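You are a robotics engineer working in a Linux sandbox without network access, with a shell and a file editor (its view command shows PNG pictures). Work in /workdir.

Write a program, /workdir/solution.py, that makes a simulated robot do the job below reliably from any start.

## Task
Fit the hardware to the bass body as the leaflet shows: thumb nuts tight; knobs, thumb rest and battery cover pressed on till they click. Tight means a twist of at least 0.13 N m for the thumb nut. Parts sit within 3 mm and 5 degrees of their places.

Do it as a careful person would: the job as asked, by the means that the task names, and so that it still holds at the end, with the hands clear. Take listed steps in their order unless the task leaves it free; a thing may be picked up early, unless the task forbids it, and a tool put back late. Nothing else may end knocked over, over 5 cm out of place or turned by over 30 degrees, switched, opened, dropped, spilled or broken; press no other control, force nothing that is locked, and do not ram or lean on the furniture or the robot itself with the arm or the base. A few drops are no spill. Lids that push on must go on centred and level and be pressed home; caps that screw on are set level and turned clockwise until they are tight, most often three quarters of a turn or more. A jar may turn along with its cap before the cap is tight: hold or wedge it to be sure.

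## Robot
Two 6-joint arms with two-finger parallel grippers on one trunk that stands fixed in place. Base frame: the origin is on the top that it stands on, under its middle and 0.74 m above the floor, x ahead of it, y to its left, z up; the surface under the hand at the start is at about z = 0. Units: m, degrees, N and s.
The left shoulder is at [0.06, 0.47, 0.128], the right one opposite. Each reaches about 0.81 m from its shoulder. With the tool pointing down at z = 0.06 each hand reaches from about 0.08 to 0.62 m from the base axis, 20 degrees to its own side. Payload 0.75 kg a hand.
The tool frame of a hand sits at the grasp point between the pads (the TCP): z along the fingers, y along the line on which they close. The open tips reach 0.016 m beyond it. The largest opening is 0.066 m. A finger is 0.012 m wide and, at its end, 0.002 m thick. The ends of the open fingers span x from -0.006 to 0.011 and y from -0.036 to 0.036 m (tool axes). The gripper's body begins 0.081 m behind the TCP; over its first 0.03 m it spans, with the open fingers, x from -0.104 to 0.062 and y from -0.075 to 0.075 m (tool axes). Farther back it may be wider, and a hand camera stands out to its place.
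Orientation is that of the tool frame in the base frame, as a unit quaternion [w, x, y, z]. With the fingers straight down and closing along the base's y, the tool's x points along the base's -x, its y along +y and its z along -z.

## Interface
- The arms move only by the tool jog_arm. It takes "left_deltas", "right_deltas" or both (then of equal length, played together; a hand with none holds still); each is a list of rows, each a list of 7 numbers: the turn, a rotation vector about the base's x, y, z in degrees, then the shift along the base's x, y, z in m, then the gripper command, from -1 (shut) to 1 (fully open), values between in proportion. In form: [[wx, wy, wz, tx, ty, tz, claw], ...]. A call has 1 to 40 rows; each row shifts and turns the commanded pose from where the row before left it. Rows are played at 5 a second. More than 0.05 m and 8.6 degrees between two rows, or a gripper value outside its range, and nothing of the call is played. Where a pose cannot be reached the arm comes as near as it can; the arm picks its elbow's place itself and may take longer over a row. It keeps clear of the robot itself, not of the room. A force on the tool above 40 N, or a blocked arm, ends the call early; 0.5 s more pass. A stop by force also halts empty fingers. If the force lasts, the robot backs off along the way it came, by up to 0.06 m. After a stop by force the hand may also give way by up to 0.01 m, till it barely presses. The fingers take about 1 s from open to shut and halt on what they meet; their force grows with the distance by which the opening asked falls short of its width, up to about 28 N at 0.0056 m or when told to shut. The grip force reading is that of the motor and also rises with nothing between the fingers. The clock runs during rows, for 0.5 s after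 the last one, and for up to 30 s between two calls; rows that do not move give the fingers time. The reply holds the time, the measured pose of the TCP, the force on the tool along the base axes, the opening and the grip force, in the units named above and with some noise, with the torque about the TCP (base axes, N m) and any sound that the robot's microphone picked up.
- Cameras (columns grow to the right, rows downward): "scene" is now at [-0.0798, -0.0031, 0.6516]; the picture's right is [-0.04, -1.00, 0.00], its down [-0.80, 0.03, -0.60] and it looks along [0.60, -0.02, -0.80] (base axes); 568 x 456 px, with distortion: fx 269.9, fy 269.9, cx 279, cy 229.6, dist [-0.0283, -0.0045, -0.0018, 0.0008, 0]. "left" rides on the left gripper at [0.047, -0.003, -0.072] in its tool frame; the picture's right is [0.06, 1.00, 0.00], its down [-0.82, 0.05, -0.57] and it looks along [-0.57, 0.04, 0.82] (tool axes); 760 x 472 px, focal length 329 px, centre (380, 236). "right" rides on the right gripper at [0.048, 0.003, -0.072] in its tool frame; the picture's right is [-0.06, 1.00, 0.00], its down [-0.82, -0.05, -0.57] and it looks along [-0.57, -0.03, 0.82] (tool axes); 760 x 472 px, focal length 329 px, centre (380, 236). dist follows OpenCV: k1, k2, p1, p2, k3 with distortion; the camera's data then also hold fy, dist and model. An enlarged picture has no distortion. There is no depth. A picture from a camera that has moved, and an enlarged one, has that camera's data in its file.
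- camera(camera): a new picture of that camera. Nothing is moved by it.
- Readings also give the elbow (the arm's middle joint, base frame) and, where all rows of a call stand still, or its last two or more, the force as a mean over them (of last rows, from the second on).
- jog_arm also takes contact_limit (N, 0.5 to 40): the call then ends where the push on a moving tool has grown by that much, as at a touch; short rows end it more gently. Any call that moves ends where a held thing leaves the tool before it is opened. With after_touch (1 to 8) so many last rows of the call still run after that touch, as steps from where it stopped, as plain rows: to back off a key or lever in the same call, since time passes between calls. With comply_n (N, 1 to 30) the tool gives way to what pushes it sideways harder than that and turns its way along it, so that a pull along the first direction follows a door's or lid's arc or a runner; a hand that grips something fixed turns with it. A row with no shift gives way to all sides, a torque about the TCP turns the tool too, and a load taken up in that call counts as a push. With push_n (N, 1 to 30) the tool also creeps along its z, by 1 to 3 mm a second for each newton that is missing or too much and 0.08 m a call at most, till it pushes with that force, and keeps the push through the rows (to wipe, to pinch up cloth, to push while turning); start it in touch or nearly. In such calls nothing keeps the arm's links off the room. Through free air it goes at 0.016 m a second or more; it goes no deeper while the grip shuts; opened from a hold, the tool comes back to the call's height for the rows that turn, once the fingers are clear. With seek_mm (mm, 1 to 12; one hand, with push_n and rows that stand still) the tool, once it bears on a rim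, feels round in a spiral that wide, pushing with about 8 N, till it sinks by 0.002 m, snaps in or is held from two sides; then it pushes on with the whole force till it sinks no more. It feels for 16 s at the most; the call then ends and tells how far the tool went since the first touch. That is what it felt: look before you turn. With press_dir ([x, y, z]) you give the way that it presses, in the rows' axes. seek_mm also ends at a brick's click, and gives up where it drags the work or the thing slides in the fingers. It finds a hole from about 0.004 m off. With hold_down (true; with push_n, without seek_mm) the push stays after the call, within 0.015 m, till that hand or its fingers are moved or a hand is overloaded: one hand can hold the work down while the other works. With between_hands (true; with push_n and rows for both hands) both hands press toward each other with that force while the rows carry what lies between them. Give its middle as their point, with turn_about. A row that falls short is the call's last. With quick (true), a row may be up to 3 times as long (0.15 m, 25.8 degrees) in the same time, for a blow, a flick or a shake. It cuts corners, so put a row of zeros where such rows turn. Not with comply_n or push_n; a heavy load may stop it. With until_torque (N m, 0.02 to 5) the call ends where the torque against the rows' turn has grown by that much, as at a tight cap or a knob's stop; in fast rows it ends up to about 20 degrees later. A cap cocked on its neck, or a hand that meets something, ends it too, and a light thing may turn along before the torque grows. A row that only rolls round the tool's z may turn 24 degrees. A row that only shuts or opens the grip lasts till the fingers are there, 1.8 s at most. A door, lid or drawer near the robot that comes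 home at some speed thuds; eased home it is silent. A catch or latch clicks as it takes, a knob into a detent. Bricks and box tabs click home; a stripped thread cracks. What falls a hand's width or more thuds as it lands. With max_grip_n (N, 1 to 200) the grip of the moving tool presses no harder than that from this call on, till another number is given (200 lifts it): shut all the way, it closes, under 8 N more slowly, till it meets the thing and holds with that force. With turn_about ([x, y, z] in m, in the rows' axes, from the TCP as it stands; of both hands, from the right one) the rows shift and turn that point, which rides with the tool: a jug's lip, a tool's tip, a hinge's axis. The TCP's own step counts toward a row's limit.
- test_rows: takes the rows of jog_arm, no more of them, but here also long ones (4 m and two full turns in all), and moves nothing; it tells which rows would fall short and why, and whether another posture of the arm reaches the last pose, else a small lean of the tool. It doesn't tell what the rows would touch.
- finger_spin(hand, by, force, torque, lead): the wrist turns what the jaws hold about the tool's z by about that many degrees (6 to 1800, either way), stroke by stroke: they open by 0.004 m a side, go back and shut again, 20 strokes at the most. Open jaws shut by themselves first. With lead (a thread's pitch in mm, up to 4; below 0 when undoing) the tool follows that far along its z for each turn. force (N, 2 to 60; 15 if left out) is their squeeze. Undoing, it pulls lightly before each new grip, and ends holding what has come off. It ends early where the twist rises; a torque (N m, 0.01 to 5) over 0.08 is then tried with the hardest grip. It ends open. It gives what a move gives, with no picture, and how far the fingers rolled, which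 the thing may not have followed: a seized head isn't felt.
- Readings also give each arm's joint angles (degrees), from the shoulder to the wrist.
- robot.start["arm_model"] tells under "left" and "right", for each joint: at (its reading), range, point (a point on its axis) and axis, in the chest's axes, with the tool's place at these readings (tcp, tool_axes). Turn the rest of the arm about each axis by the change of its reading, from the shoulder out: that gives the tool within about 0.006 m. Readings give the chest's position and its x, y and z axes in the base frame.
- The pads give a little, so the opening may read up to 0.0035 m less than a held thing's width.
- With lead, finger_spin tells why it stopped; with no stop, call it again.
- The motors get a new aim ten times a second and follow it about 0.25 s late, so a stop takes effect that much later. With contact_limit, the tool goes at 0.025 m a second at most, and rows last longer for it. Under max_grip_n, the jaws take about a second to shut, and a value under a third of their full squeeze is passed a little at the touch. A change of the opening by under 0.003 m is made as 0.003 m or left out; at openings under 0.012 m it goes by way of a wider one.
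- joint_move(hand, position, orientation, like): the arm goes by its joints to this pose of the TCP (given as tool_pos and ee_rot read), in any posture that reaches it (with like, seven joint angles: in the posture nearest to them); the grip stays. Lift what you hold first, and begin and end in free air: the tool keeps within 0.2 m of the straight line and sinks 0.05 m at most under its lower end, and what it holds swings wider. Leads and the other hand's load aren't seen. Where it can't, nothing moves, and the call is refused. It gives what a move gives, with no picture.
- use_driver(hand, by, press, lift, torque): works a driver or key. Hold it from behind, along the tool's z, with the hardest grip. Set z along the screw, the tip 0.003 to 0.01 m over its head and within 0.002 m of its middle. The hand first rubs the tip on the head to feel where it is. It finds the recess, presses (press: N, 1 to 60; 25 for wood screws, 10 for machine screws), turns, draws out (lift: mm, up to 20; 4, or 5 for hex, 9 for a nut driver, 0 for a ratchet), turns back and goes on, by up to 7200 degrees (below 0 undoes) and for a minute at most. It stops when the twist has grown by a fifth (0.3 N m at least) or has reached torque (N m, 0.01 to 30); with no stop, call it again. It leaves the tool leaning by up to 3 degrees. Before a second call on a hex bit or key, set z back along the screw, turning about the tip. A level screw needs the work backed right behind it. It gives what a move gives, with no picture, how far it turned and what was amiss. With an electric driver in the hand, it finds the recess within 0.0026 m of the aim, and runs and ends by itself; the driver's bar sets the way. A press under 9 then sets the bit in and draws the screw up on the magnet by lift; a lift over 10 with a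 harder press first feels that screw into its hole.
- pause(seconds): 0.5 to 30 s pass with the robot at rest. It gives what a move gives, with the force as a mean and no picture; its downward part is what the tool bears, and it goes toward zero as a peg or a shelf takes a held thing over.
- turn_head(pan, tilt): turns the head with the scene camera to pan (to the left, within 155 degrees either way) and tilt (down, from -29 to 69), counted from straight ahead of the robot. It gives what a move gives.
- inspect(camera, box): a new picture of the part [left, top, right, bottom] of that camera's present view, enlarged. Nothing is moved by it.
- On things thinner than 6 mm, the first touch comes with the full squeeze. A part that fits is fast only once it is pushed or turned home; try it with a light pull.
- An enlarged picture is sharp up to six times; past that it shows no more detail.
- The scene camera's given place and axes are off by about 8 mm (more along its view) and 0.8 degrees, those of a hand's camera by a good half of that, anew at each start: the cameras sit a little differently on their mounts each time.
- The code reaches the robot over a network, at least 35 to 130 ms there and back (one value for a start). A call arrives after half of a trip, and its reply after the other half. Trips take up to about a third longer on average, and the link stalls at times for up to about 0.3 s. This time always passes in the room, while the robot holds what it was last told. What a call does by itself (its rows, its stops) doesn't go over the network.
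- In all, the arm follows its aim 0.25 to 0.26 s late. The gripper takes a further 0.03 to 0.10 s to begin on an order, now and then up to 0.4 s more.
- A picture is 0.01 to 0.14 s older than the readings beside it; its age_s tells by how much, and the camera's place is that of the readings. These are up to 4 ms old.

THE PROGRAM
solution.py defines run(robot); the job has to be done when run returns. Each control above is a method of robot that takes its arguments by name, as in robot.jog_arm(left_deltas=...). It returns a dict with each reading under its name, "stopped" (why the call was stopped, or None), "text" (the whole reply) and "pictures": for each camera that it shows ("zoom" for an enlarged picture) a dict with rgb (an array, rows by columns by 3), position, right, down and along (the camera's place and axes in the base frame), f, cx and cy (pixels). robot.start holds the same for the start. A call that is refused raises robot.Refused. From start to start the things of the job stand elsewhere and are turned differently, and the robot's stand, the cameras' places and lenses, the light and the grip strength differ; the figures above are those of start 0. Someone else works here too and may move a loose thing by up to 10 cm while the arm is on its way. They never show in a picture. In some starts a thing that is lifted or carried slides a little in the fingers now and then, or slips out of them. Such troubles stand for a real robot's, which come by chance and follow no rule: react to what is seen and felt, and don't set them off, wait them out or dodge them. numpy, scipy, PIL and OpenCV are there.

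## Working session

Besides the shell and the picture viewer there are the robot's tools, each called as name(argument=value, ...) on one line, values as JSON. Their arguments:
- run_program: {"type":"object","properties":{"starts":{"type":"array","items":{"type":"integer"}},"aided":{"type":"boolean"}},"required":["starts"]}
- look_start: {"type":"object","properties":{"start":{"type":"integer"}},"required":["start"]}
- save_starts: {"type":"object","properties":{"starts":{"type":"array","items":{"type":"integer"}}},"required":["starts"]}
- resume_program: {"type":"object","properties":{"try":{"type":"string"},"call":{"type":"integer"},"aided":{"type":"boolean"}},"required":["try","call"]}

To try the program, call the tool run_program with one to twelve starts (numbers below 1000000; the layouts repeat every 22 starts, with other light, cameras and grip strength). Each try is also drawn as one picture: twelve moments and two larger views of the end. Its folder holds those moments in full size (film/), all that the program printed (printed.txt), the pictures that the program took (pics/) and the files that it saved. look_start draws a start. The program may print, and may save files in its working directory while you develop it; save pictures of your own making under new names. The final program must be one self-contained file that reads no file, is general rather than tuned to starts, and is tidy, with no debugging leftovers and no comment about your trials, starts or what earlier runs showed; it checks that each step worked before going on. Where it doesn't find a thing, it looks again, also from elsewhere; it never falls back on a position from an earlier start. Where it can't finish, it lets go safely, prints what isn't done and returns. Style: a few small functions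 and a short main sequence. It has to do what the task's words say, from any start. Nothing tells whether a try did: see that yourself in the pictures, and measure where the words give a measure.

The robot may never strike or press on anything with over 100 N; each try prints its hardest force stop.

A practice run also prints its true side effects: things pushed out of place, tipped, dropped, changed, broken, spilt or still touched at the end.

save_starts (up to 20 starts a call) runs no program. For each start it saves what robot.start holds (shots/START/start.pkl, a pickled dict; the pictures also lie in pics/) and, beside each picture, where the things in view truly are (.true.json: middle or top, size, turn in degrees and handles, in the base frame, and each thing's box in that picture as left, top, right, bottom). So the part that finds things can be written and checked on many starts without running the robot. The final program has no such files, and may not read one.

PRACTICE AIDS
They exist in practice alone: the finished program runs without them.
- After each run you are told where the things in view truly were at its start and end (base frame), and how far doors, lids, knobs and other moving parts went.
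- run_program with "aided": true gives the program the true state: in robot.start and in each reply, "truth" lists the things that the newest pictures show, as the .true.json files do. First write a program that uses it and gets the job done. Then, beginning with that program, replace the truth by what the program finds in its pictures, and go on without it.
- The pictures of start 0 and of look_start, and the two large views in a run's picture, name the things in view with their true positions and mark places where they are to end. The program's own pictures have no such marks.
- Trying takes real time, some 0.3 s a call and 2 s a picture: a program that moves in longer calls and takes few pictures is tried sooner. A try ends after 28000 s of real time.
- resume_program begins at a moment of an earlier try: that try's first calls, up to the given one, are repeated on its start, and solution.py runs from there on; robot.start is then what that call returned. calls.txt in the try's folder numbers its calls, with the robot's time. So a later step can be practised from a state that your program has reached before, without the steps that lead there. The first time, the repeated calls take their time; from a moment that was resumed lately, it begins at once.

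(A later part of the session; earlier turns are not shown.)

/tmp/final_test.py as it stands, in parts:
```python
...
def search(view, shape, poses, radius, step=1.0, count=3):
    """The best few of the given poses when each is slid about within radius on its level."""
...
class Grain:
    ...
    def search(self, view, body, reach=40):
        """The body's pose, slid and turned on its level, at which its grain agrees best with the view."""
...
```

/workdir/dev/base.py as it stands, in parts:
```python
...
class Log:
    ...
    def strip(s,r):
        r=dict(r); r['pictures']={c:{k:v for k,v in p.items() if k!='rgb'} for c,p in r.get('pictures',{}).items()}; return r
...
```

run_program(starts=[49,50,73,74,71,59,55,53,58,60,66,70], aided=true)

```text
start 49: the program ran to its end; ended at 1877 s after 673 calls; force stops 2, the hardest at 44 N; side effects: none; picture: runs/032_start49/film.png
truly, at the start (base frame, m): bass body middle [0.367, -0.019, 0.028], turned -87.0 degrees; pickup middle [0.278, 0.248, 0.014], turned -113.0 degrees; pickup middle [0.293, 0.352, 0.014], turned -114.0 degrees; preamp module middle [0.394, 0.45, 0.009], turned 139.0 degrees; block battery middle [0.275, 0.47, 0.009], turned -85.0 degrees; bridge plate middle [0.517, -0.444, 0.006], turned 127.0 degrees; saddle middle [0.156, -0.12, 0.009], turned 79.0 degrees; saddle middle [0.402, -0.499, 0.009], turned -166.0 degrees; saddle middle [0.671, -0.334, 0.009], turned 45.0 degrees; saddle middle [0.325, -0.408, 0.009], turned 43.0 degrees; control plate middle [0.255, -0.527, 0.016], turned -114.0 degrees; battery cover middle [0.496, 0.359, 0.006], turned 148.0 degrees; thumb rest middle [0.425, 0.265, 0.008], turned 6.0 degrees; dome knob middle [0.079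, 0.151, 0.009], turned 62.0 degrees; dome knob middle [0.544, 0.241, 0.009], turned -141.0 degrees; dome knob middle [0.374, 0.225, 0.009], turned -97.0 degrees
truly, at the end (base frame, m): bass body middle [0.363, -0.021, 0.028], turned -87.0 degrees; pickup middle [0.278, 0.248, 0.014], turned -113.0 degrees; pickup middle [0.293, 0.352, 0.014], turned -114.0 degrees; preamp module middle [0.394, 0.45, 0.009], turned 139.0 degrees; block battery middle [0.275, 0.47, 0.009], turned -85.0 degrees; bridge plate middle [0.517, -0.444, 0.006], turned 127.0 degrees; saddle middle [0.156, -0.12, 0.009], turned 79.0 degrees; saddle middle [0.402, -0.499, 0.009], turned -166.0 degrees; saddle middle [0.671, -0.334, 0.009], turned 45.0 degrees; saddle middle [0.325, -0.408, 0.009], turned 43.0 degrees; control plate middle [0.255, -0.527, 0.016], turned -114.0 degrees; battery cover middle [0.496, 0.359, 0.006], turned 148.0 degrees; thumb rest middle [0.487, 0.039, 0.008], turned 112.0 degrees; dome knob middle [0.079, 0.151, 0.009], turned 62.0 degrees; dome knob middle [0.544, 0.241, 0.009], turned -141.0 degrees; dome knob middle [0.374, 0.225, 0.009], turned -97.0 degrees
calls 673 robot s 1877.3 real 1977 cpu 557 MB 346

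start 50: the program ran to its end; ended at 1053 s after 516 calls; force stops 0; side effects: none; picture: runs/032_start50/film.png
truly, at the start (base frame, m): bass body middle [0.277, 0.001, 0.028], turned -88.0 degrees; pickup middle [0.431, 0.407, 0.014], turned 9.0 degrees; pickup middle [0.33, 0.469, 0.014], turned -111.0 degrees; preamp module middle [0.481, 0.213, 0.009], turned 53.0 degrees; block battery middle [0.236, 0.37, 0.009], turned 180.0 degrees; bridge plate middle [0.229, -0.282, 0.006], turned 73.0 degrees; saddle middle [0.567, -0.333, 0.009], turned -169.0 degrees; saddle middle [0.111, -0.316, 0.009], turned 3.0 degrees; saddle middle [0.588, -0.413, 0.009], turned -94.0 degrees; saddle middle [0.466, -0.444, 0.009], turned 129.0 degrees; control plate middle [0.199, -0.435, 0.016], turned 108.0 degrees; battery cover middle [0.563, 0.284, 0.006], turned 172.0 degrees; thumb rest middle [0.161, 0.245, 0.008], turned 174.0 degrees; dome knob middle [0.447, 0.314, 0.009], turned 134.0 degrees; dome knob middle [0.606, 0.234, 0.009], turned 111.0 degrees; dome knob middle [0.155, 0.316, 0.009], turned -54.0 degrees
truly, at the end (base frame, m): bass body middle [0.278, 0.001, 0.028], turned -88.0 degrees; pickup middle [0.28, 0.094, 0.054], turned 93.0 degrees; pickup middle [0.33, 0.469, 0.014], turned -111.0 degrees; preamp module middle [0.481, 0.213, 0.009], turned 53.0 degrees; block battery middle [0.236, 0.37, 0.009], turned 180.0 degrees; bridge plate middle [0.229, -0.282, 0.006], turned 73.0 degrees; saddle middle [0.567, -0.333, 0.009], turned -169.0 degrees; saddle middle [0.111, -0.316, 0.009], turned 3.0 degrees; saddle middle [0.588, -0.413, 0.009], turned -94.0 degrees; saddle middle [0.466, -0.444, 0.009], turned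 129.0 degrees; control plate middle [0.199, -0.435, 0.016], turned 108.0 degrees; battery cover middle [0.563, 0.284, 0.006], turned 172.0 degrees; thumb rest middle [0.152, 0.253, 0.008], turned -175.0 degrees; dome knob middle [0.447, 0.314, 0.009], turned 134.0 degrees; dome knob middle [0.606, 0.234, 0.009], turned 111.0 degrees; dome knob middle [0.155, 0.316, 0.009], turned -54.0 degrees
calls 516 robot s 1053.2 real 1074 cpu 173 MB 318

start 73: the program ran to its end; ended at 1947 s after 960 calls; force stops 0; side effects: none; picture: runs/032_start73/film.png
truly, at the start (base frame, m): bass body middle [0.307, 0.054, 0.028], turned -176.0 degrees; pickup middle [0.162, 0.311, 0.014], turned -48.0 degrees; pickup middle [0.236, 0.453, 0.014], turned 66.0 degrees; preamp module middle [0.482, 0.338, 0.009], turned 153.0 degrees; block battery middle [0.352, 0.24, 0.009], turned 6.0 degrees; bridge plate middle [0.431, -0.193, 0.006], turned 106.0 degrees; saddle middle [0.607, -0.335, 0.009], turned -145.0 degrees; saddle middle [0.409, -0.341, 0.009], turned 101.0 degrees; saddle middle [0.275, -0.321, 0.009], turned 119.0 degrees; saddle middle [0.368, -0.472, 0.009], turned -131.0 degrees; control plate middle [0.1, -0.208, 0.016], turned 31.0 degrees; battery cover middle [0.536, 0.472, 0.006], turned -90.0 degrees; thumb rest middle [0.621, 0.395, 0.008], turned -152.0 degrees; dome knob middle [0.583, 0.329, 0.009], turned -153.0 degrees; dome knob middle [0.612, 0.191, 0.009], turned 47.0 degrees; dome knob middle [0.36, 0.347, 0.009], turned 82.0 degrees
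truly, at the end (base frame, m): bass body middle [0.305, 0.056, 0.028], turned -176.0 degrees; pickup middle [0.34, 0.054, 0.04], turned 4.0 degrees; pickup middle [0.255, 0.048, 0.04], turned 4.0 degrees; bridge plate middle [0.163, 0.043, 0.046], turned -176.0 degrees; saddle middle [0.165, 0.015, 0.053], turned 4.0 degrees; saddle middle [0.162, 0.052, 0.053], turned -176.0 degrees; saddle middle [0.161, 0.072, 0.053], turned 4.0 degrees; saddle middle [0.163, 0.033, 0.053], turned 4.0 degrees; control plate middle [0.209, 0.147, 0.044], turned -176.0 degrees; battery cover middle [0.247, -0.05, 0.043], turned -176.0 degrees; thumb rest middle [0.329, -0.017, 0.048], turned 4.0 degrees; dome knob middle [0.172, 0.145, 0.059], turned -3.0 degrees; dome knob middle [0.209, 0.147, 0.059], turned 141.0 degrees; dome knob middle [0.247, 0.15, 0.059], turned -66.0 degrees; thumb nut middle [0.138, 0.142, 0.056], turned 57.0 degrees; thumb nut middle [0.159, 0.1, 0.053], turned 0.0 degrees
All parts are fitted.
calls 960 robot s 1946.6 real 2134 cpu 166 MB 572

start 74: the program ran to its end; ended at 2627 s after 1368 calls; force stops 0; side effects: none; picture: runs/032_start74/film.png
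truly, at the start (base frame, m): bass body middle [0.277, -0.024, 0.028], turned -3.0 degrees; pickup middle [0.25, 0.465, 0.014], turned 106.0 degrees; pickup middle [0.255, 0.282, 0.014], turned -59.0 degrees; preamp module middle [0.526, 0.2, 0.009], turned -170.0 degrees; block battery middle [0.427, 0.358, 0.009], turned -29.0 degrees; bridge plate middle [0.4, -0.318, 0.006], turned -83.0 degrees; saddle middle [0.428, -0.411, 0.009], turned 87.0 degrees; saddle middle [0.501, -0.479, 0.009], turned 41.0 degrees; saddle middle [0.439, -0.502, 0.009], turned -52.0 degrees; saddle middle [0.573, -0.366, 0.009], turned 102.0 degrees; control plate middle [0.226, -0.384, 0.016], turned 149.0 degrees; battery cover middle [0.457, 0.285, 0.006], turned 69.0 degrees; thumb rest middle [0.374, 0.234, 0.008], turned 30.0 degrees; dome knob middle [0.647, 0.412, 0.009], turned 61.0 degrees; dome knob middle [0.551, 0.282, 0.009], turned 28.0 degrees; dome knob middle [0.395, 0.448, 0.009], turned 140.0 degrees
truly, at the end (base frame, m): bass body middle [0.274, -0.027, 0.028], turned -4.0 degrees; pickup middle [0.326, -0.027, 0.04], turned -4.0 degrees; pickup middle [0.241, -0.02, 0.04], turned 176.0 degrees; bridge plate middle [0.417, -0.034, 0.046], turned -4.0 degrees; saddle middle [0.416, -0.043, 0.053], turned 176.0 degrees; saddle middle [0.418, -0.025, 0.053], turned 176.0 degrees; saddle middle [0.419, -0.006, 0.053], turned -4.0 degrees; saddle middle [0.415, -0.062, 0.053], turned 176.0 degrees; control plate middle [0.356, -0.13, 0.044], turned 176.0 degrees; battery cover middle [0.346, 0.07, 0.043], turned 176.0 degrees; thumb rest middle [0.261, 0.048, 0.048], turned -4.0 degrees; dome knob middle [0.394, -0.132, 0.059], turned -149.0 degrees; dome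 knob middle [0.318, -0.127, 0.059], turned 29.0 degrees; dome knob middle [0.356, -0.13, 0.059], turned 138.0 degrees; thumb nut middle [0.421, 0.025, 0.053], turned 34.0 degrees; thumb nut middle [0.428, -0.135, 0.056], turned 54.0 degrees
All parts are fitted.
calls 1368 robot s 2627.1 real 2549 cpu 206 MB 340

start 71: the program ran to its end; ended at 1636 s after 821 calls; force stops 0; side effects: none; picture: runs/032_start71/film.png
truly, at the start (base frame, m): bass body middle [0.367, -0.019, 0.028], turned -87.0 degrees; pickup middle [0.278, 0.248, 0.014], turned -113.0 degrees; pickup middle [0.293, 0.352, 0.014], turned -114.0 degrees; preamp module middle [0.394, 0.45, 0.009], turned 139.0 degrees; block battery middle [0.275, 0.47, 0.009], turned -85.0 degrees; bridge plate middle [0.517, -0.444, 0.006], turned 127.0 degrees; saddle middle [0.156, -0.12, 0.009], turned 79.0 degrees; saddle middle [0.402, -0.499, 0.009], turned -166.0 degrees; saddle middle [0.671, -0.334, 0.009], turned 45.0 degrees; saddle middle [0.325, -0.408, 0.009], turned 43.0 degrees; control plate middle [0.255, -0.527, 0.016], turned -114.0 degrees; battery cover middle [0.496, 0.359, 0.006], turned 148.0 degrees; thumb rest middle [0.425, 0.265, 0.008], turned 6.0 degrees; dome knob middle [0.079, 0.151, 0.009], turned 62.0 degrees; dome knob middle [0.544, 0.241, 0.009], turned -141.0 degrees; dome knob middle [0.374, 0.225, 0.009], turned -97.0 degrees
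truly, at the end (base frame, m): bass body middle [0.367, -0.018, 0.028], turned -87.0 degrees; pickup middle [0.278, 0.248, 0.014], turned -113.0 degrees; pickup middle [0.293, 0.352, 0.014], turned -114.0 degrees; preamp module middle [0.275, -0.111, 0.017], turned -87.0 degrees; block battery middle [0.472, -0.078, 0.027], turned -87.0 degrees; bridge plate middle [0.517, -0.444, 0.006], turned 127.0 degrees; saddle middle [0.156, -0.12, 0.009], turned 79.0 degrees; saddle middle [0.402, -0.499, 0.009], turned -166.0 degrees; saddle middle [0.671, -0.334, 0.009], turned 45.0 degrees; saddle middle [0.325, -0.408, 0.009], turned 43.0 degrees; control plate middle [0.255, -0.527, 0.016], turned -114.0 degrees; battery cover middle [0.496, 0.359, 0.006], turned 148.0 degrees; thumb rest middle [0.425, 0.265, 0.008], turned 6.0 degrees; dome knob middle [0.079, 0.151, 0.009], turned 62.0 degrees; dome knob middle [0.544, 0.241, 0.009], turned -141.0 degrees; dome knob middle [0.374, 0.225, 0.009], turned -97.0 degrees
Not fitted: preamp, pickup, pickup, control plate, bridge plate, thumb nut, thumb nut, thumb nut, thumb nut, saddle, saddle, saddle, saddle, knob, knob, knob, thumb rest, battery cover
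calls 821 robot s 1636.3 real 1514 cpu 141 MB 425

start 59: the program ran to its end; ended at 2255 s after 1107 calls; force stops 0; side effects: none; picture: runs/032_start59/film.png
truly, at the start (base frame, m): bass body middle [0.261, 0.005, 0.028], turned 81.0 degrees; pickup middle [0.435, 0.333, 0.014], turned -165.0 degrees; pickup middle [0.47, 0.465, 0.014], turned 159.0 degrees; preamp module middle [0.212, 0.276, 0.009], turned 49.0 degrees; block battery middle [0.617, 0.243, 0.009], turned 163.0 degrees; bridge plate middle [0.357, -0.274, 0.006], turned -99.0 degrees; saddle middle [0.529, -0.49, 0.009], turned 12.0 degrees; saddle middle [0.437, -0.392, 0.009], turned -52.0 degrees; saddle middle [0.477, -0.47, 0.009], turned -11.0 degrees; saddle middle [0.617, -0.293, 0.009], turned -19.0 degrees; control plate middle [0.264, -0.424, 0.016], turned -5.0 degrees; battery cover middle [0.295, 0.375, 0.006], turned 11.0 degrees; thumb rest middle [0.524, 0.257, 0.008], turned -31.0 degrees; dome knob middle [0.599, 0.4, 0.009], turned 53.0 degrees; dome knob middle [0.354, 0.327, 0.009], turned 1.0 degrees; dome knob middle [0.223, 0.331, 0.009], turned -157.0 degrees
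truly, at the end (base frame, m): bass body middle [0.258, 0.006, 0.028], turned 81.0 degrees; pickup middle [0.249, -0.026, 0.04], turned -99.0 degrees; pickup middle [0.261, 0.057, 0.04], turned 81.0 degrees; bridge plate middle [0.275, 0.148, 0.046], turned 81.0 degrees; saddle middle [0.247, 0.152, 0.053], turned -99.0 degrees; saddle middle [0.284, 0.147, 0.053], turned -99.0 degrees; saddle middle [0.266, 0.149, 0.053], turned -99.0 degrees; saddle middle [0.303, 0.143, 0.053], turned -99.0 degrees; control plate middle [0.367, 0.08, 0.044], turned 81.0 degrees; battery cover middle [0.167, 0.086, 0.043], turned -99.0 degrees; thumb rest middle [0.182, -0.001, 0.048], turned -99.0 degrees; dome knob middle [0.372, 0.117, 0.059], turned -75.0 degrees; dome knob middle [0.361, 0.042, 0.059], turned -129.0 degrees; dome knob middle [0.367, 0.08, 0.059], turned 103.0 degrees; thumb nut middle [0.356, 0.009, 0.056], turned 18.0 degrees; thumb nut middle [0.378, 0.151, 0.056], turned -80.0 degrees
All parts are fitted.
calls 1107 robot s 2255.3 real 2279 cpu 197 MB 595

start 55: the program ran to its end; ended at 1887 s after 953 calls; force stops 0; side effects: none; picture: runs/032_start55/film.png
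truly, at the start (base frame, m): bass body middle [0.287, 0.023, 0.028], turned 0.0 degrees; pickup middle [0.373, 0.241, 0.014], turned 149.0 degrees; pickup middle [0.382, 0.399, 0.014], turned 173.0 degrees; preamp module middle [0.216, 0.293, 0.009], turned -35.0 degrees; block battery middle [0.556, 0.237, 0.009], turned -17.0 degrees; bridge plate middle [0.419, -0.186, 0.006], turned -80.0 degrees; saddle middle [0.38, -0.468, 0.009], turned 60.0 degrees; saddle middle [0.146, -0.349, 0.009], turned -73.0 degrees; saddle middle [0.528, -0.514, 0.009], turned -101.0 degrees; saddle middle [0.394, -0.307, 0.009], turned -143.0 degrees; control plate middle [0.144, -0.23, 0.016], turned -173.0 degrees; battery cover middle [0.573, 0.336, 0.006], turned 50.0 degrees; thumb rest middle [0.481, 0.317, 0.008], turned 89.0 degrees; dome knob middle [0.467, 0.245, 0.009], turned 168.0 degrees; dome knob middle [0.538, 0.423, 0.009], turned -122.0 degrees; dome knob middle [0.671, 0.238, 0.009], turned 133.0 degrees
truly, at the end (base frame, m): bass body middle [0.283, 0.018, 0.028], turned -2.0 degrees; pickup middle [0.25, 0.024, 0.04], turned 178.0 degrees; pickup middle [0.334, 0.02, 0.04], turned 177.0 degrees; bridge plate middle [0.426, 0.016, 0.046], turned -2.0 degrees; saddle middle [0.427, 0.026, 0.053], turned -2.0 degrees; saddle middle [0.426, 0.007, 0.053], turned 178.0 degrees; saddle middle [0.427, 0.045, 0.053], turned 178.0 degrees; saddle middle [0.425, -0.012, 0.053], turned -2.0 degrees; control plate middle [0.368, -0.081, 0.044], turned 178.0 degrees; battery cover middle [0.352, 0.118, 0.043], turned -2.0 degrees; thumb rest middle [0.267, 0.094, 0.048], turned 178.0 degrees; dome knob middle [0.331, -0.08, 0.059], turned -74.0 degrees; dome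 knob middle [0.406, -0.083, 0.059], turned -124.0 degrees; dome knob middle [0.368, -0.081, 0.059], turned -175.0 degrees; thumb nut middle [0.44, -0.085, 0.056], turned 145.0 degrees; thumb nut middle [0.296, -0.079, 0.056], turned 27.0 degrees
All parts are fitted.
calls 953 robot s 1887.4 real 2051 cpu 165 MB 580

start 53: the program ran to its end; ended at 2024 s after 979 calls; force stops 0; side effects: none; picture: runs/032_start53/film.png
truly, at the start (base frame, m): bass body middle [0.325, 0.047, 0.028], turned -89.0 degrees; pickup middle [0.343, 0.385, 0.014], turned -8.0 degrees; pickup middle [0.066, 0.27, 0.014], turned -56.0 degrees; preamp module middle [0.58, 0.269, 0.009], turned 172.0 degrees; block battery middle [0.474, 0.331, 0.009], turned 18.0 degrees; bridge plate middle [0.346, -0.236, 0.006], turned -91.0 degrees; saddle middle [0.077, -0.15, 0.009], turned -2.0 degrees; saddle middle [0.213, -0.255, 0.009], turned -21.0 degrees; saddle middle [0.264, -0.348, 0.009], turned -3.0 degrees; saddle middle [0.505, -0.248, 0.009], turned 146.0 degrees; control plate middle [0.098, -0.317, 0.016], turned -146.0 degrees; battery cover middle [0.48, 0.4, 0.006], turned -19.0 degrees; thumb rest middle [0.332, 0.491, 0.008], turned -30.0 degrees; dome knob middle [0.247, 0.387, 0.009], turned -24.0 degrees; dome knob middle [0.405, 0.528, 0.009], turned -110.0 degrees; dome knob middle [0.235, 0.517, 0.009], turned 164.0 degrees
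truly, at the end (base frame, m): bass body middle [0.325, 0.045, 0.028], turned -88.0 degrees; pickup middle [0.328, 0.079, 0.04], turned 92.0 degrees; pickup middle [0.331, -0.006, 0.04], turned 92.0 degrees; block battery middle [0.43, -0.016, 0.027], turned -88.0 degrees; bridge plate middle [0.334, -0.097, 0.046], turned -88.0 degrees; saddle middle [0.363, -0.096, 0.053], turned -88.0 degrees; saddle middle [0.305, -0.098, 0.053], turned -88.0 degrees; saddle middle [0.343, -0.097, 0.053], turned -88.0 degrees; saddle middle [0.325, -0.097, 0.053], turned -88.0 degrees; control plate middle [0.232, -0.047, 0.044], turned 92.0 degrees; battery cover middle [0.429, -0.016, 0.043], turned -88.0 degrees; thumb rest middle [0.398, 0.067, 0.048], turned -88.0 degrees; dome knob middle [0.23, -0.009, 0.059], turned -113.0 degrees; dome knob middle [0.233, -0.085, 0.059], turned -168.0 degrees; dome knob middle [0.232, -0.047, 0.059], turned 76.0 degrees; thumb nut middle [0.276, -0.1, 0.053], turned 98.0 degrees
All parts are fitted.
calls 979 robot s 2023.6 real 2128 cpu 159 MB 596

start 58: the program ran to its end; ended at 1986 s after 1013 calls; force stops 0; side effects: none; picture: runs/032_start58/film.png
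truly, at the start (base frame, m): bass body middle [0.287, 0.022, 0.028], turned -171.0 degrees; pickup middle [0.397, 0.239, 0.014], turned -99.0 degrees; pickup middle [0.345, 0.417, 0.014], turned -64.0 degrees; preamp module middle [0.336, 0.323, 0.009], turned 25.0 degrees; block battery middle [0.245, 0.326, 0.009], turned -52.0 degrees; bridge plate middle [0.379, -0.293, 0.006], turned -158.0 degrees; saddle middle [0.548, -0.438, 0.009], turned -148.0 degrees; saddle middle [0.533, -0.343, 0.009], turned -66.0 degrees; saddle middle [0.581, -0.388, 0.009], turned -164.0 degrees; saddle middle [0.3, -0.184, 0.009], turned -117.0 degrees; control plate middle [0.259, -0.401, 0.016], turned 63.0 degrees; battery cover middle [0.556, 0.445, 0.006], turned 55.0 degrees; thumb rest middle [0.617, 0.254, 0.008], turned -46.0 degrees; dome knob middle [0.526, 0.227, 0.009], turned -27.0 degrees; dome knob middle [0.495, 0.36, 0.009], turned -157.0 degrees; dome knob middle [0.499, 0.285, 0.009], turned -132.0 degrees
truly, at the end (base frame, m): bass body middle [0.286, 0.022, 0.028], turned -170.0 degrees; pickup middle [0.32, 0.023, 0.04], turned -170.0 degrees; pickup middle [0.237, 0.009, 0.04], turned -170.0 degrees; bridge plate middle [0.146, -0.006, 0.046], turned -170.0 degrees; saddle middle [0.15, -0.034, 0.053], turned 9.0 degrees; saddle middle [0.144, 0.003, 0.053], turned 10.0 degrees; saddle middle [0.147, -0.015, 0.053], turned 10.0 degrees; saddle middle [0.141, 0.022, 0.053], turned -171.0 degrees; control plate middle [0.181, 0.102, 0.044], turned -170.0 degrees; battery cover middle [0.239, -0.09, 0.043], turned 10.0 degrees; thumb rest middle [0.317, -0.048, 0.048], turned 10.0 degrees; dome knob middle [0.219, 0.109, 0.059], turned -176.0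 degrees; dome knob middle [0.144, 0.095, 0.059], turned 96.0 degrees; dome knob middle [0.181, 0.102, 0.059], turned 71.0 degrees; thumb nut middle [0.252, 0.115, 0.056], turned 167.0 degrees; thumb nut middle [0.135, 0.051, 0.053], turned 108.0 degrees
All parts are fitted.
calls 1013 robot s 1986.1 real 2151 cpu 176 MB 431

start 60: the program ran to its end; ended at 2070 s after 1044 calls; force stops 0; side effects: none; picture: runs/032_start60/film.png
truly, at the start (base frame, m): bass body middle [0.289, 0.019, 0.028], turned -90.0 degrees; pickup middle [0.327, 0.283, 0.014], turned 76.0 degrees; pickup middle [0.228, 0.392, 0.014], turned 95.0 degrees; preamp module middle [0.547, 0.39, 0.009], turned 20.0 degrees; block battery middle [0.546, 0.293, 0.009], turned 37.0 degrees; bridge plate middle [0.407, -0.305, 0.006], turned -8.0 degrees; saddle middle [0.505, -0.25, 0.009], turned 130.0 degrees; saddle middle [0.098, -0.248, 0.009], turned 74.0 degrees; saddle middle [0.471, -0.093, 0.009], turned -116.0 degrees; saddle middle [0.218, -0.466, 0.009], turned -174.0 degrees; control plate middle [0.287, -0.515, 0.016], turned -178.0 degrees; battery cover middle [0.506, 0.173, 0.006], turned -92.0 degrees; thumb rest middle [0.116, 0.256, 0.008], turned -107.0 degrees; dome knob middle [0.477, 0.248, 0.009], turned 20.0 degrees; dome knob middle [0.423, 0.412, 0.009], turned 7.0 degrees; dome knob middle [0.468, 0.324, 0.009], turned -56.0 degrees
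truly, at the end (base frame, m): bass body middle [0.286, 0.015, 0.028], turned -91.0 degrees; pickup middle [0.292, 0.049, 0.04], turned 89.0 degrees; pickup middle [0.29, -0.037, 0.04], turned 89.0 degrees; bridge plate middle [0.287, -0.128, 0.046], turned -91.0 degrees; saddle middle [0.297, -0.128, 0.053], turned -91.0 degrees; saddle middle [0.259, -0.128, 0.053], turned 89.0 degrees; saddle middle [0.278, -0.128, 0.053], turned 88.0 degrees; saddle middle [0.316, -0.129, 0.053], turned 89.0 degrees; control plate middle [0.188, -0.072, 0.044], turned -91.0 degrees; battery cover middle [0.387, -0.052, 0.043], turned 88.0 degrees; thumb rest middle [0.361, 0.032, 0.048], turned -92.0 degrees; dome knob middle [0.189, -0.034, 0.059], turned -100.0 degrees; dome knob middle [0.187, -0.11, 0.059], turned 60.0 degrees; dome knob middle [0.188, -0.072, 0.059], turned -148.0 degrees; thumb nut middle [0.229, -0.127, 0.053], turned 76.0 degrees; thumb nut middle [0.189, 0.0, 0.056], turned -88.0 degrees
All parts are fitted.
calls 1044 robot s 2070.1 real 2221 cpu 166 MB 420

start 66: the program ran to its end; ended at 2214 s after 1090 calls; force stops 0; side effects: none; picture: runs/032_start66/film.png
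truly, at the start (base frame, m): bass body middle [0.379, 0.005, 0.028], turned -90.0 degrees; pickup middle [0.262, 0.397, 0.014], turned -105.0 degrees; pickup middle [0.397, 0.438, 0.014], turned 21.0 degrees; preamp module middle [0.596, 0.351, 0.009], turned -68.0 degrees; block battery middle [0.57, 0.476, 0.009], turned -88.0 degrees; bridge plate middle [0.384, -0.313, 0.006], turned -78.0 degrees; saddle middle [0.358, -0.389, 0.009], turned -141.0 degrees; saddle middle [0.319, -0.449, 0.009], turned -68.0 degrees; saddle middle [0.493, -0.273, 0.009], turned 152.0 degrees; saddle middle [0.319, -0.553, 0.009], turned 113.0 degrees; control plate middle [0.103, -0.216, 0.016], turned -54.0 degrees; battery cover middle [0.664, 0.175, 0.006], turned 88.0 degrees; thumb rest middle [0.292, 0.265, 0.008], turned -115.0 degrees; dome knob middle [0.159, 0.258, 0.009], turned 24.0 degrees; dome knob middle [0.34, 0.247, 0.009], turned -77.0 degrees; dome knob middle [0.655, 0.408, 0.009], turned 101.0 degrees
truly, at the end (base frame, m): bass body middle [0.377, 0.008, 0.028], turned -88.0 degrees; pickup middle [0.381, 0.042, 0.04], turned -88.0 degrees; pickup middle [0.383, -0.043, 0.04], turned -88.0 degrees; block battery middle [0.481, -0.053, 0.027], turned -88.0 degrees; bridge plate middle [0.385, -0.135, 0.046], turned -88.0 degrees; saddle middle [0.376, -0.135, 0.053], turned -88.0 degrees; saddle middle [0.395, -0.135, 0.053], turned -88.0 degrees; saddle middle [0.357, -0.136, 0.053], turned 92.0 degrees; saddle middle [0.414, -0.134, 0.053], turned 92.0 degrees; control plate middle [0.283, -0.084, 0.044], turned -88.0 degrees; battery cover middle [0.481, -0.054, 0.043], turned -88.0 degrees; thumb rest middle [0.451, 0.029, 0.048], turned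 92.0 degrees; dome knob middle [0.283, -0.084, 0.059], turned -154.0 degrees; dome knob middle [0.282, -0.046, 0.059], turned 136.0 degrees; dome knob middle [0.284, -0.122, 0.059], turned 44.0 degrees; thumb nut middle [0.286, -0.156, 0.056], turned 177.0 degrees
All parts are fitted.
calls 1090 robot s 2214.1 real 2307 cpu 198 MB 449

start 70: the program ran to its end; ended at 1815 s after 905 calls; force stops 0; side effects: none; picture: runs/032_start70/film.png
truly, at the start (base frame, m): bass body middle [0.298, -0.005, 0.028], turned -3.0 degrees; pickup middle [0.541, 0.418, 0.014], turned 111.0 degrees; pickup middle [0.308, 0.289, 0.014], turned -135.0 degrees; preamp module middle [0.349, 0.202, 0.009], turned -163.0 degrees; block battery middle [0.282, 0.438, 0.009], turned -114.0 degrees; bridge plate middle [0.457, -0.282, 0.006], turned 92.0 degrees; saddle middle [0.353, -0.48, 0.009], turned 75.0 degrees; saddle middle [0.151, -0.222, 0.009], turned -117.0 degrees; saddle middle [0.206, -0.242, 0.009], turned -85.0 degrees; saddle middle [0.535, -0.353, 0.009], turned 13.0 degrees; control plate middle [0.227, -0.413, 0.016], turned -109.0 degrees; battery cover middle [0.607, 0.256, 0.006], turned -82.0 degrees; thumb rest middle [0.151, 0.249, 0.008], turned -159.0 degrees; dome knob middle [0.414, 0.358, 0.009], turned -59.0 degrees; dome knob middle [0.552, 0.321, 0.009], turned -28.0 degrees; dome knob middle [0.4, 0.45, 0.009], turned -120.0 degrees
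truly, at the end (base frame, m): bass body middle [0.295, -0.007, 0.028], turned -4.0 degrees; pickup middle [0.346, -0.007, 0.04], turned -4.0 degrees; pickup middle [0.261, -0.001, 0.04], turned 176.0 degrees; bridge plate middle [0.438, -0.014, 0.046], turned 175.0 degrees; saddle middle [0.44, 0.015, 0.053], turned 175.0 degrees; saddle middle [0.439, -0.004, 0.053], turned -5.0 degrees; saddle middle [0.435, -0.042, 0.053], turned 175.0 degrees; saddle middle [0.438, -0.023, 0.053], turned -5.0 degrees; control plate middle [0.376, -0.11, 0.044], turned 176.0 degrees; battery cover middle [0.368, 0.09, 0.043], turned 175.0 degrees; thumb rest middle [0.282, 0.068, 0.048], turned 176.0 degrees; dome knob middle [0.338, -0.107, 0.059], turned -64.0 degrees; dome knob middle [0.376, -0.11, 0.059], turned -92.0 degrees; dome knob middle [0.414, -0.113, 0.059], turned -113.0 degrees; thumb nut middle [0.442, 0.044, 0.053], turned 129.0 degrees; thumb nut middle [0.304, -0.105, 0.056], turned 56.0 degrees
All parts are fitted.
calls 905 robot s 1815.1 real 1931 cpu 171 MB 369
```

```bash
cd /workdir; python3 dev/rep.py 032_ | cut -c1-1500; echo; grep -h "TRUTH \[" runs/032_start{73,74,59,55,53,58,60,66,70}/log.txt | awk '{print}' | python3 -c "
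import sys,re
for l in sys.stdin:
    m=re.search(r'TRUTH \[.*?\] (\S+) (\S+)',l)
    if m and m.group(2)!='None' and float(m.group(2))>3: print(l.strip())"
```

```text
032_start49 1877s | 0@45 thtL8 <55:thumb rest DROP> <57:thumb rest> ex thtL8 <86:thumb rest hand does not get there> thtL16 <99:at 42 N (readings are from after stop)> thtL16 <113:thumb rest hand does not get there> thtL8 <123:thumb rest hand does not get there> thtL8 <134:thumb rest hand does not get there> thtL8 <147:thumb rest hand does not get there> thtL24 <161:at 44 N (readings are from after stop)> thtL8 <176:thumb rest hand does not get there> thtL8 <189:thumb rest BACK tilt 1> <191:thumb rest DROP> <193:thumb rest> ex thtL34^ ex thtL8 <225:thumb rest BACK tilt 1> <227:thumb rest DROP> <229:thumb rest> ex thtL8 <247:thumb rest BACK tilt 1> <249:thumb rest DROP> <251:thumb rest> ex thtL8 <269:thumb rest BACK tilt 1> <271:thumb rest DROP> <273:thumb rest> ex <282:thumb rest no hand can take thumb rest> ex <310:thumb rest no hand can take thumb rest> ex <319:thumb rest no hand can take thumb rest> ex <328:thumb rest no hand can take thumb rest> ex <337:thumb rest no hand can take thumb rest> ex <346:thumb rest no hand can take thumb rest> ex <356:thumb rest no hand can take thumb rest> ex <365:thumb rest no hand can take thumb rest> ex <374:thumb rest no hand can take thumb rest> ex <384:thumb rest no hand can take thumb rest> <389:thumb rest GAVE UP> | 1@389 ex <405:thumb rest no hand can take thumb rest> ex <414:thumb rest no hand can take thumb rest> ex <423:thumb rest no hand can take thumb rest> ex <432:thumb rest no hand can take thumb rest> ex <441:thumb rest no h
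032_start50 1041s | 0@45 pipL0 <55:pickup DROP> <57:pickup> ex pipL0^ ex pipL0 <90:pickup BACK tilt 0> <92:pickup DROP> <94:pickup> ex pipL0 <110:pickup BACK tilt 1> | 1@117 pipL0 <127:pickup DROP> <129:pickup> ex pipL0 <147:pickup BACK tilt 0> <149:pickup DROP> <151:pickup> ex pipL56^ ex pipL56^ <209:pickup hand does not get there> pipL56^ ex pipL56^ ex pipL0^ ex pipL56^ ex pipL34^ ex pipL34^ <319:pickup lies otherwise than was thought> pipL34^ ex pipL0 <350:pickup BACK tilt 0> | 2@357 pipL0 <367:pickup DROP> <369:pickup> ex pipL56^ ex pipL34^ <398:pickup lies otherwise than was thought> pipL34^ ex pipL0 <428:pickup BACK tilt 0> <430:pickup DROP> <432:pickup> ex pipL0 <448:pickup BACK tilt 0> | 3@455 pipL0 <465:pickup DROP> <467:pickup> ex pipL0 <484:pickup BACK tilt 0> <486:pickup DROP> <488:pickup> ex pipL0 <504:pickup BACK tilt 1>
032_start53 2013s | 0@45 bayL0~ bayR0 P0 | 1@108 prpL24~ prpL0 P0 | 2@170 pipL0 | 3@194 pipL0 | 4@224 coeR32~ coeL0 | 5@266 breR0 | 6@291 thtR0 TT6 | 7@378 thtR0 TT8 | 8@477 thtR0 TT4 | 9@558 thtR0 TT15 | 10@649 saeR0 | 11@677 saeR4 | 12@700 saeR0 | 13@725 saeR0 | 14@752 knbL0 P1 | 15@789 knbL0 P1 | 16@833 knbL4 P1 | 17@870 thtL0 P1 | 18@912 barL0~ barR0 P1
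032_start55 1877s | 0@45 bayL16~ bayL0 P0 | 1@90 prpL0~ prpR0 P0 | 2@138 pipL0 | 3@160 pipL0 | 4@179 coeR0 | 5@197 breR16 | 6@221 thtR0 TT14 | 7@309 thtR0 TT23 | 8@406 thtR32~ thtR0 TT4 | 9@498 thtR0~ thtL0 TT7 | 10@599 saeR4 | 11@621 saeR16 | 12@642 saeR0~ saeL0 | 13@686 saeR0~ saeL0 | 14@724 knbL0~ knbR0 P1 | 15@775 knbL40~ knbR0 P1 | 16@822 knbL0~ knbR0 P1 | 17@874 thtL0 P1 | 18@909 barL0 P1
032_start58 1976s | 0@45 bayL0 P0 | 1@83 prpL0 <87:preamp preamp is not where it was> ex prpL0 P0 | 2@142 pipL0 | 3@162 pipL0 | 4@181 coeR0 | 5@207 breR0 | 6@231 thtR0~ thtL0 TT5 | 7@321 thtR0 TT14 | 8@416 thtR0 TT9 | 9@574 thtR24~ thtR0 o TT9 | 10@675 saeR0 | 11@699 saeR0 | 12@723 saeR0 | 13@745 saeR0 | 14@773 knbL0 P1 | 15@806 knbL0 P1 | 16@836 knbL0 o o o o o P1 | 17@914 thtL4 P0 P1 | 18@968 barL0 P1
032_start59 2245s | 0@47 bayL32~ bayL0 P0 | 1@96 prpL0 P0 | 2@137 pipL0 | 3@163 pipL0 | 4@183 coeR8~ coeL0 | 5@221 breR0~ breL0 | 6@261 thtR0 <296:thumb nut hand does not get there> TT23 | 7@375 thtR0~ <385:thumb nut held thing left tool> ex thtR34^ ex thtR34^ ex thtR0~ thtL0 TT11 | 8@540 thtR0~ thtL0 TT18 | 9@650 thtR0~ thtL0 TT5 | 10@747 saeR32~ saeL0 | 11@794 saeR0~ saeL0 | 12@838 saeR0~ saeL0 | 13@881 saeR0~ saeL0 | 14@921 knbL0 P1 | 15@952 knbL0 P1 | 16@990 knbL0 P1 | 17@1032 thtL0 P1 | 18@1071 barL0 P1
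032_start60 2060s | 0@45 bayL0~ bayR0 P0 | 1@101 prpL0 P0 | 2@142 pipL0 <144:pickup pickup is not where it was> ex pipL0 | 3@193 pipL0 | 4@220 coeR0 | 5@246 breR0 | 6@271 thtR0 TT8 | 7@363 thtR0 TT5 | 8@476 thtR0 TT11 | 9@576 thtR0 TT8 | 10@662 saeR0 | 11@691 saeR0 | 12@722 saeR0 | 13@753 saeR0~ saeR0 | 14@790 knbL0 P1 | 15@826 knbL0 P1 | 16@867 knbL0~ knbR0 o P1 | 17@939 thtL0 P1 | 18@981 barL0~ barR0 P1
032_start66 2204s | 0@45 bayL0~ bayR4 P0 | 1@99 prpL0~ prpR0 P0 | 2@149 pipL0 | 3@176 pipL0~ pipR0 | 4@210 coeR0 | 5@227 breR0 | 6@254 thtR0 TT15 | 7@345 thtR0 TT9 | 8@425 thtR0 <427:humb nut thumb nut is not where it was> ex thtR0 TT6 | 9@530 thtR8~ thtR0 TT2 | 10@625 saeR0 | 11@647 saeR0 | 12@676 saeR0 | 13@700 saeR0 | 14@727 knbL0 P1 | 15@769 knbL0~ knbR0 P1 | 16@820 knbL8~ knbR0 P1 | 17@867 thtL8 o P0 P1 | 18@932 barL32~ barR0 !reach o o o <1037:over battery cover is not at its place> ex barR8 P1
032_start70 1804s | 0@45 bayL0 P0 | 1@78 prpL0~ prpR0 P0 | 2@129 pipL0 <133:pickup pickup is not where it was> ex pipL0 | 3@178 pipL0 | 4@200 coeR8 | 5@222 breR8 | 6@241 thtR0 TT7 | 7@320 thtR0 TT5 | 8@396 thtR0 TT8 | 9@489 thtR0~ thtL0 TT2 | 10@590 saeR0 | 11@617 saeR4 | 12@645 saeR8 | 13@667 saeR16 | 14@694 knbL0~ knbR0 P1 | 15@740 knbL0~ knbR0 P1 | 16@787 knbL0~ knbR0 P1 | 17@836 thtL0 P1 | 18@869 barL8 P1
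032_start71 1626s | 0@45 bayL0~ bayR0 P0 | 1@92 prpL0~ prpR0 P0 <149:preamp preamp does not go home> P0 <180:preamp preamp does not go home> P0 <210:preamp preamp does not go home> P0 <240:preamp preamp does not go home> P0 <271:preamp preamp does not go home> P0 <301:preamp preamp does not go home> P0 <332:preamp preamp does not go home> P0 <361:preamp preamp does not go home> P0 <391:preamp preamp does not go home> P0 <421:preamp preamp does not go home> P0 <452:preamp preamp does not go home> P0 <483:preamp preamp does not go home> P0 <513:preamp preamp does not go home> P0 <543:preamp preamp does not go home> P0 <573:preamp preamp does not go home> P0 <603:preamp preamp does not go home> P0 <633:preamp preamp does not go home> P0 <663:preamp preamp does not go home> P0 <693:preamp preamp does not go home> P0 <724:preamp preamp does not go home> P0 <754:preamp preamp does not go home> P0 <784:preamp preamp does not go home> P0 <816:preamp preamp does not go home>
032_start73 1935s | 0@45 bayL0 P0 | 1@81 prpL0 P0 | 2@113 pipL0 | 3@139 pipL0 | 4@160 coeR0~ coeL0 | 5@198 breR0 | 6@225 thtR0~ thtL0 TT8 | 7@332 thtR0~ thtL0 TT22 | 8@447 thtR0 <450:humb nut thumb nut is not where it was> ex thtR0 TT13 | 9@554 thtR0 TT13 | 10@645 saeR0 | 11@668 saeR0 | 12@696 saeR0 | 13@728 saeR32~ saeR0 | 14@769 knbL0 P1 | 15@800 knbL16 o P1 | 16@849 knbL0 P1 | 17@884 thtL0 P1 | 18@919 barL0 P1
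032_start74 2617s | 0@45 bayL0 P0 | 1@77 prpL8~ prpR0 P0 <136:preamp preamp does not go home> P0 <170:preamp preamp does not go home> P0 <202:preamp preamp does not go home> P0 <234:preamp preamp does not go home> P0 <267:preamp preamp does not go home> P0 <300:preamp preamp does not go home> P0 <332:preamp preamp does not go home> P0 <363:preamp preamp does not go home> P0 <395:preamp preamp does not go home> P0 <427:preamp preamp does not go home> P0 <460:preamp preamp does not go home> P0 <492:preamp preamp does not go home> P0 | 2@512 pipL0 | 3@534 pipL0 | 4@561 coeR0 | 5@586 breR0 | 6@613 thtR0 TT7 | 7@694 thtR0 TT13 | 8@779 thtR0 TT17 | 9@873 thtR0~ thtL0 TT8 | 10@1003 saeR0 | 11@1026 saeR0 | 12@1048 saeR0 <1051:saddle saddle is not where it was> ex saeR0 | 13@1102 saeR4 | 14@1134 knbL0~ knbR0 P1 | 15@1185 knbL0~ knbR0 P1 | 16@1243 knbL4~ knbR0 P1 | 17@1294 thtL0 P1 | 18@1327 barL0 P1
```

```bash
cd /workdir && grep -v "^\S* \S*    >" runs/032_start71/log.txt | awk '$1>=45 && $1<=150' | cut -c1-190
```

```text
45 99s found pickup 0.95 [273.38 247.9 ]
45 99s found pickup 0.94 [289.14 352.78]
45 99s found control plate 0.70 [ 249.93 -527.83]
45 99s found bridge plate 0.80 [ 512.27 -444.27]
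45 99s found preamp 0.98 [389.55 450.24]
45 99s found battery 0.82 [270.58 470.15]
45 99s found battery cover 0.66 [491.7  359.07]
45 99s found thumb rest 0.87 [421.53 265.84]
45 99s found knob 0.93 [ 74.31 150.86]
45 99s found knob 0.85 [368.85 225.31]
45 99s found knob 0.78 [538.83 240.54]
45 99s found thumb nut 0.86 [ 211.07 -278.06]
45 99s found thumb nut 0.80 [ 349.97 -297.54]
45 99s found thumb nut 0.79 [ 441.32 -341.49]
45 99s found thumb nut 0.79 [ 374.93 -420.67]
45 99s found saddle 0.86 [ 396.92 -499.21]
45 99s found saddle 0.79 [ 320.17 -408.28]
45 99s found saddle 0.76 [ 150.84 -119.4 ]
45 99s found saddle 0.69 [ 666.09 -334.91]
45 99s CK 0
45 99s LEG battery left 26.20 0.00 relay (270.6 470.2 0.0 -85.3°) (212.3 14.6 0.0 -120.0°) 1.59
47 131s   sight battery 0.83 0.36 1.00 [ 0.34 -0.01 -0.12] [ 0.18 -0.17 -0.17]
49 137s   settle 1 [-0.07  0.08 -0.33] [-0.37 -0.41  0.05]
50 138s   down [-0.07 -0.2  -0.22] [-0.47  0.06 -0.39]
51 140s   grip 25.40 26.20 33.40 [-0.07 -0.17 -0.16] [-0.34  0.22 -0.09]
54 147s   held 0.90 0.90 0.87 [-0.04  0.48 -0.48] [ 0.45  0.13 -0.14] [-0.05  0.51 -0.5 ] [ 0.46  0.13 -0.16]
56 153s   settle 1 [0.1  0.15 0.02] [ 0.23  0.57 -1.13]
57 155s   laid [-0.29 -0.24 -0.01] [ 0.27 -0.75  0.05]
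59 160s LEG battery right 26.20 0.00 fit (212.6 13.9 0.0 -120.0°) (466.9 -78.9 19.0 -87.3°) 0.00
62 170s   sight battery 0.80 0.37 1.00 [-0.12  0.23 -0.11] [ 0.06 -1.55 -0.69]
63 173s   settle 0 [ 0.08  0.04 -0.12] [0.21 0.76 0.58]
64 175s   down [-0.09 -0.09  0.41] [ 0.84 -0.85  0.16]
65 176s   grip 25.40 26.20 32.80 [-0.1  -0.17  0.36] [ 1.03 -0.85  0.26]
68 183s   body 227 [0.06 0.04 0.05] [0.27 0.17 1.15]
69 183s   held 0.84 0.85 0.87 [0.47 0.12 1.99] [-0.78  0.28  0.1 ] [0.93 0.16 2.21] [-0.73  0.16  0.03]
72 192s   settle 2 [-0.02  0.09  0.13] [-0.23  0.1   0.91]
73 192s   body 176 [ 0.11  0.05 -0.14] [ 0.19 -0.04  1.52]
73 192s   aimed (0, 0) [ 0.02  0.09 -0.01] [-0.26 -0.2   0.7 ]
74 194s   pushed [-0.17 -0.09 -0.04] [ 0.09 -0.2  13.04] [1.7, 1.9, 6.3]
76 196s   body 191 [0.11 0.03 0.03] [0.02 0.03 1.11]
77 196s   held 0.81 0.83 0.87 [ 0.17 -0.06  0.06] [ 0.   -0.12 -0.04] [0.23 0.9  0.08] [ 0.71 -0.01 -0.96]
77 196s   IN 13.57 [-0.1  -0.25 -0.13] [ 0.13 -0.19 13.47]
80 200s   body 271 [0.1  0.04 0.11] [-0.31 -0.    1.38]
81 200s   fitted battery 0.89 1.00 [-0.91 -0.96  0.35] [-0.25 -0.28  0.12]
81 200s   TRUTH [472. -78.  27.] -87.00 0 [18. 36.]
83 203s   body 253 [ 0.01 -0.02  0.01] [-0.13 -0.01  1.12]
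85 209s   settle 1 [-0.03  0.23  0.17] [ 0.02  0.23 -0.14]
86 212s   touch [ 0.07 -0.33 -0.14] [-0.6  -0.81  2.01]
87 214s   pressed 0 [ 0.26 -0.61 -0.23] [-0.11 -0.53  1.99] [-7.8, -8.4, 1.5]
88 214s   body 92 [ 0.16 -0.12 -0.05] [ 0.24 -0.21  1.29]
88 214s   tips [ 0.11 -0.51 -0.17] [-0.25 -0.2   1.88]
91 218s   body 278 [0.03 0.06 0.01] [-0.23  0.2   1.17]
92 218s   fitted battery 0.89 1.00 [-0.92 -0.08  0.16] [-0.04 -0.25 -0.05]
92 218s   TRUTH [472. -78.  27.] -87.00 0 [18. 36.]
92 218s CK 1
92 218s LEG preamp left 26.00 0.00 relay (389.6 450.2 0.0 -41.0°) (212.3 14.6 0.0 -120.0°) 3.59
95 229s   sight preamp 0.98 0.54 1.00 [-0.12 -0.08  0.13] [-0.27 -0.95  0.17]
96 232s   settle 0 [-0.12  0.11  0.21] [-0.08 -0.22  0.46]
97 234s   down [ 0.17 -0.07 -0.3 ] [ 0.2   0.22 -0.25]
98 235s   grip 24.80 26.00 33.30 [ 0.16 -0.13 -0.3 ] [0.56 0.21 0.13]
101 243s   held 0.93 0.94 0.84 [ 0.08 -0.31 -0.38] [ 0.09  0.05 -0.03] [ 0.07 -0.33 -0.38] [ 0.09  0.05 -0.02]
102 246s   settle 0 [-0.08  0.17 -0.06] [-0.96 -0.01  0.79]
103 248s   laid [-0.03 -0.15  0.03] [ 1.22 -0.53  0.09]
105 252s LEG preamp right 50.00 0.00 fit (213.5 14.1 0.0 60.0°) (269.3 -112.2 8.0 -87.3°) 2.00
108 263s   sight preamp 0.97 0.50 1.00 [-0.04  0.11 -0.22] [-0.28 -2.04 -0.86]
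109 266s   settle 0 [ 0.07  0.09 -0.23] [-0.3  -0.87 -0.71]
110 268s   down [-0.25  0.04  0.05] [-0.14 -0.38 -1.06]
111 270s   grip 48.80 50.00 32.70 [-0.09 -0.03  0.14] [ 0.32 -0.09  0.4 ]
114 278s   body 319 [ 0.   -0.1  -0.12] [ 0.84 -1.49  0.06]
115 278s   held 0.97 0.97 0.85 [-0.15  0.    0.28] [-0.09  0.48 -0.06] [-0.15  0.02  0.28] [-0.09  0.48 -0.05]
117 284s   settle 1 [ 0.03 -0.15 -0.18] [-0.27 -0.34 -1.14]
118 284s   body 295 [ 0.02 -0.09 -0.04] [ 0.41 -0.18 -0.01]
119 288s   settle 0 [-0.13 -0.14  0.39] [-0.24  0.02 -0.39]
119 288s   aimed (0, 0) [-0.13 -0.14  0.39] [-0.24  0.02 -0.39]
120 289s   pushed [ 0.03  0.17 -0.39] [-0.75 -0.58 26.14] [0.6, -0.3, 2.1]
122 293s   body 311 [-0.02 -0.09 -0.09] [ 0.33 -0.42 -0.14]
123 293s   held 0.91 0.92 0.80 [-0.13  0.18 -0.07] [-0.    0.03  0.07] [-0.15  0.28 -0.09] [0.04 0.03 0.04]
123 293s   IN 10.71 [ 0.25  0.21 -0.17] [-0.37 -0.5  10.55]
126 298s   body 321 [-0.   -0.17  0.11] [-0.18  0.49 -0.11]
127 298s   fitted preamp 0.79 1.00 [ 0.11 -1.05  0.08] [-0.6   0.03  3.81]
127 298s   TRUTH [ 275. -112.   17.] -87.00 0 [ 8. 26.]
129 301s   body 377 [-0.03 -0.11  0.02] [-0.45 -0.05 -0.23]
131 307s   settle 1 [-0.18  0.26  0.14] [-0.04  0.31 -1.15]
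132 311s   touch [ 0.17 -0.26 -0.04] [-0.2  -0.19  3.33]
133 314s   pressed 0 [ 0.23 -0.38 -0.1 ] [-0.    0.13  3.22] [-0.8, -0.1, 4.3]
134 314s   body 129 [-0.03 -0.08 -0.12] [ 0.52 -0.42 -0.09]
134 314s   tips [ 0.23 -0.4   0.02] [-0.26  0.35  3.05]
137 318s   body 391 [-0.01 -0.1   0.11] [-0.55  0.69 -0.12]
138 318s   fitted preamp 0.76 1.00 [-0.06 -1.24  0.03] [-0.51  0.1   4.21]
138 318s   TRUTH [ 275. -112.   17.] -87.00 0 [ 8. 26.]
140 321s   body 353 [-0.03 -0.09  0.02] [-0.22 -0.1   0.18]
142 326s   settle 1 [-0.07 -0.1   0.  ] [-0.2   0.46 -1.34]
143 331s   touch [ 0.22 -0.11  0.07] [ 0.53 -0.14  2.75]
144 333s   pressed 0 [ 0.23 -0.21  0.09] [ 0.63 -0.14  2.77] [-0.3, -0.8, 13.8]
145 333s   body 124 [-0.05 -0.09 -0.12] [ 0.96 -0.65 -0.  ]
145 333s   tips [ 0.24 -0.21  0.21] [-0.06  0.31  2.93]
148 338s   body 390 [-0.01 -0.09  0.05] [-0.58  0.45 -0.09]
149 338s   fitted preamp 0.79 1.00 [ 0.01 -0.52  0.03] [-0.58  0.1   4.15]
149 338s   TRUTH [ 275. -112.   17.] -87.00 0 [ 8. 26.]
149 338s TROUBLE preamp the preamp does not go home
```

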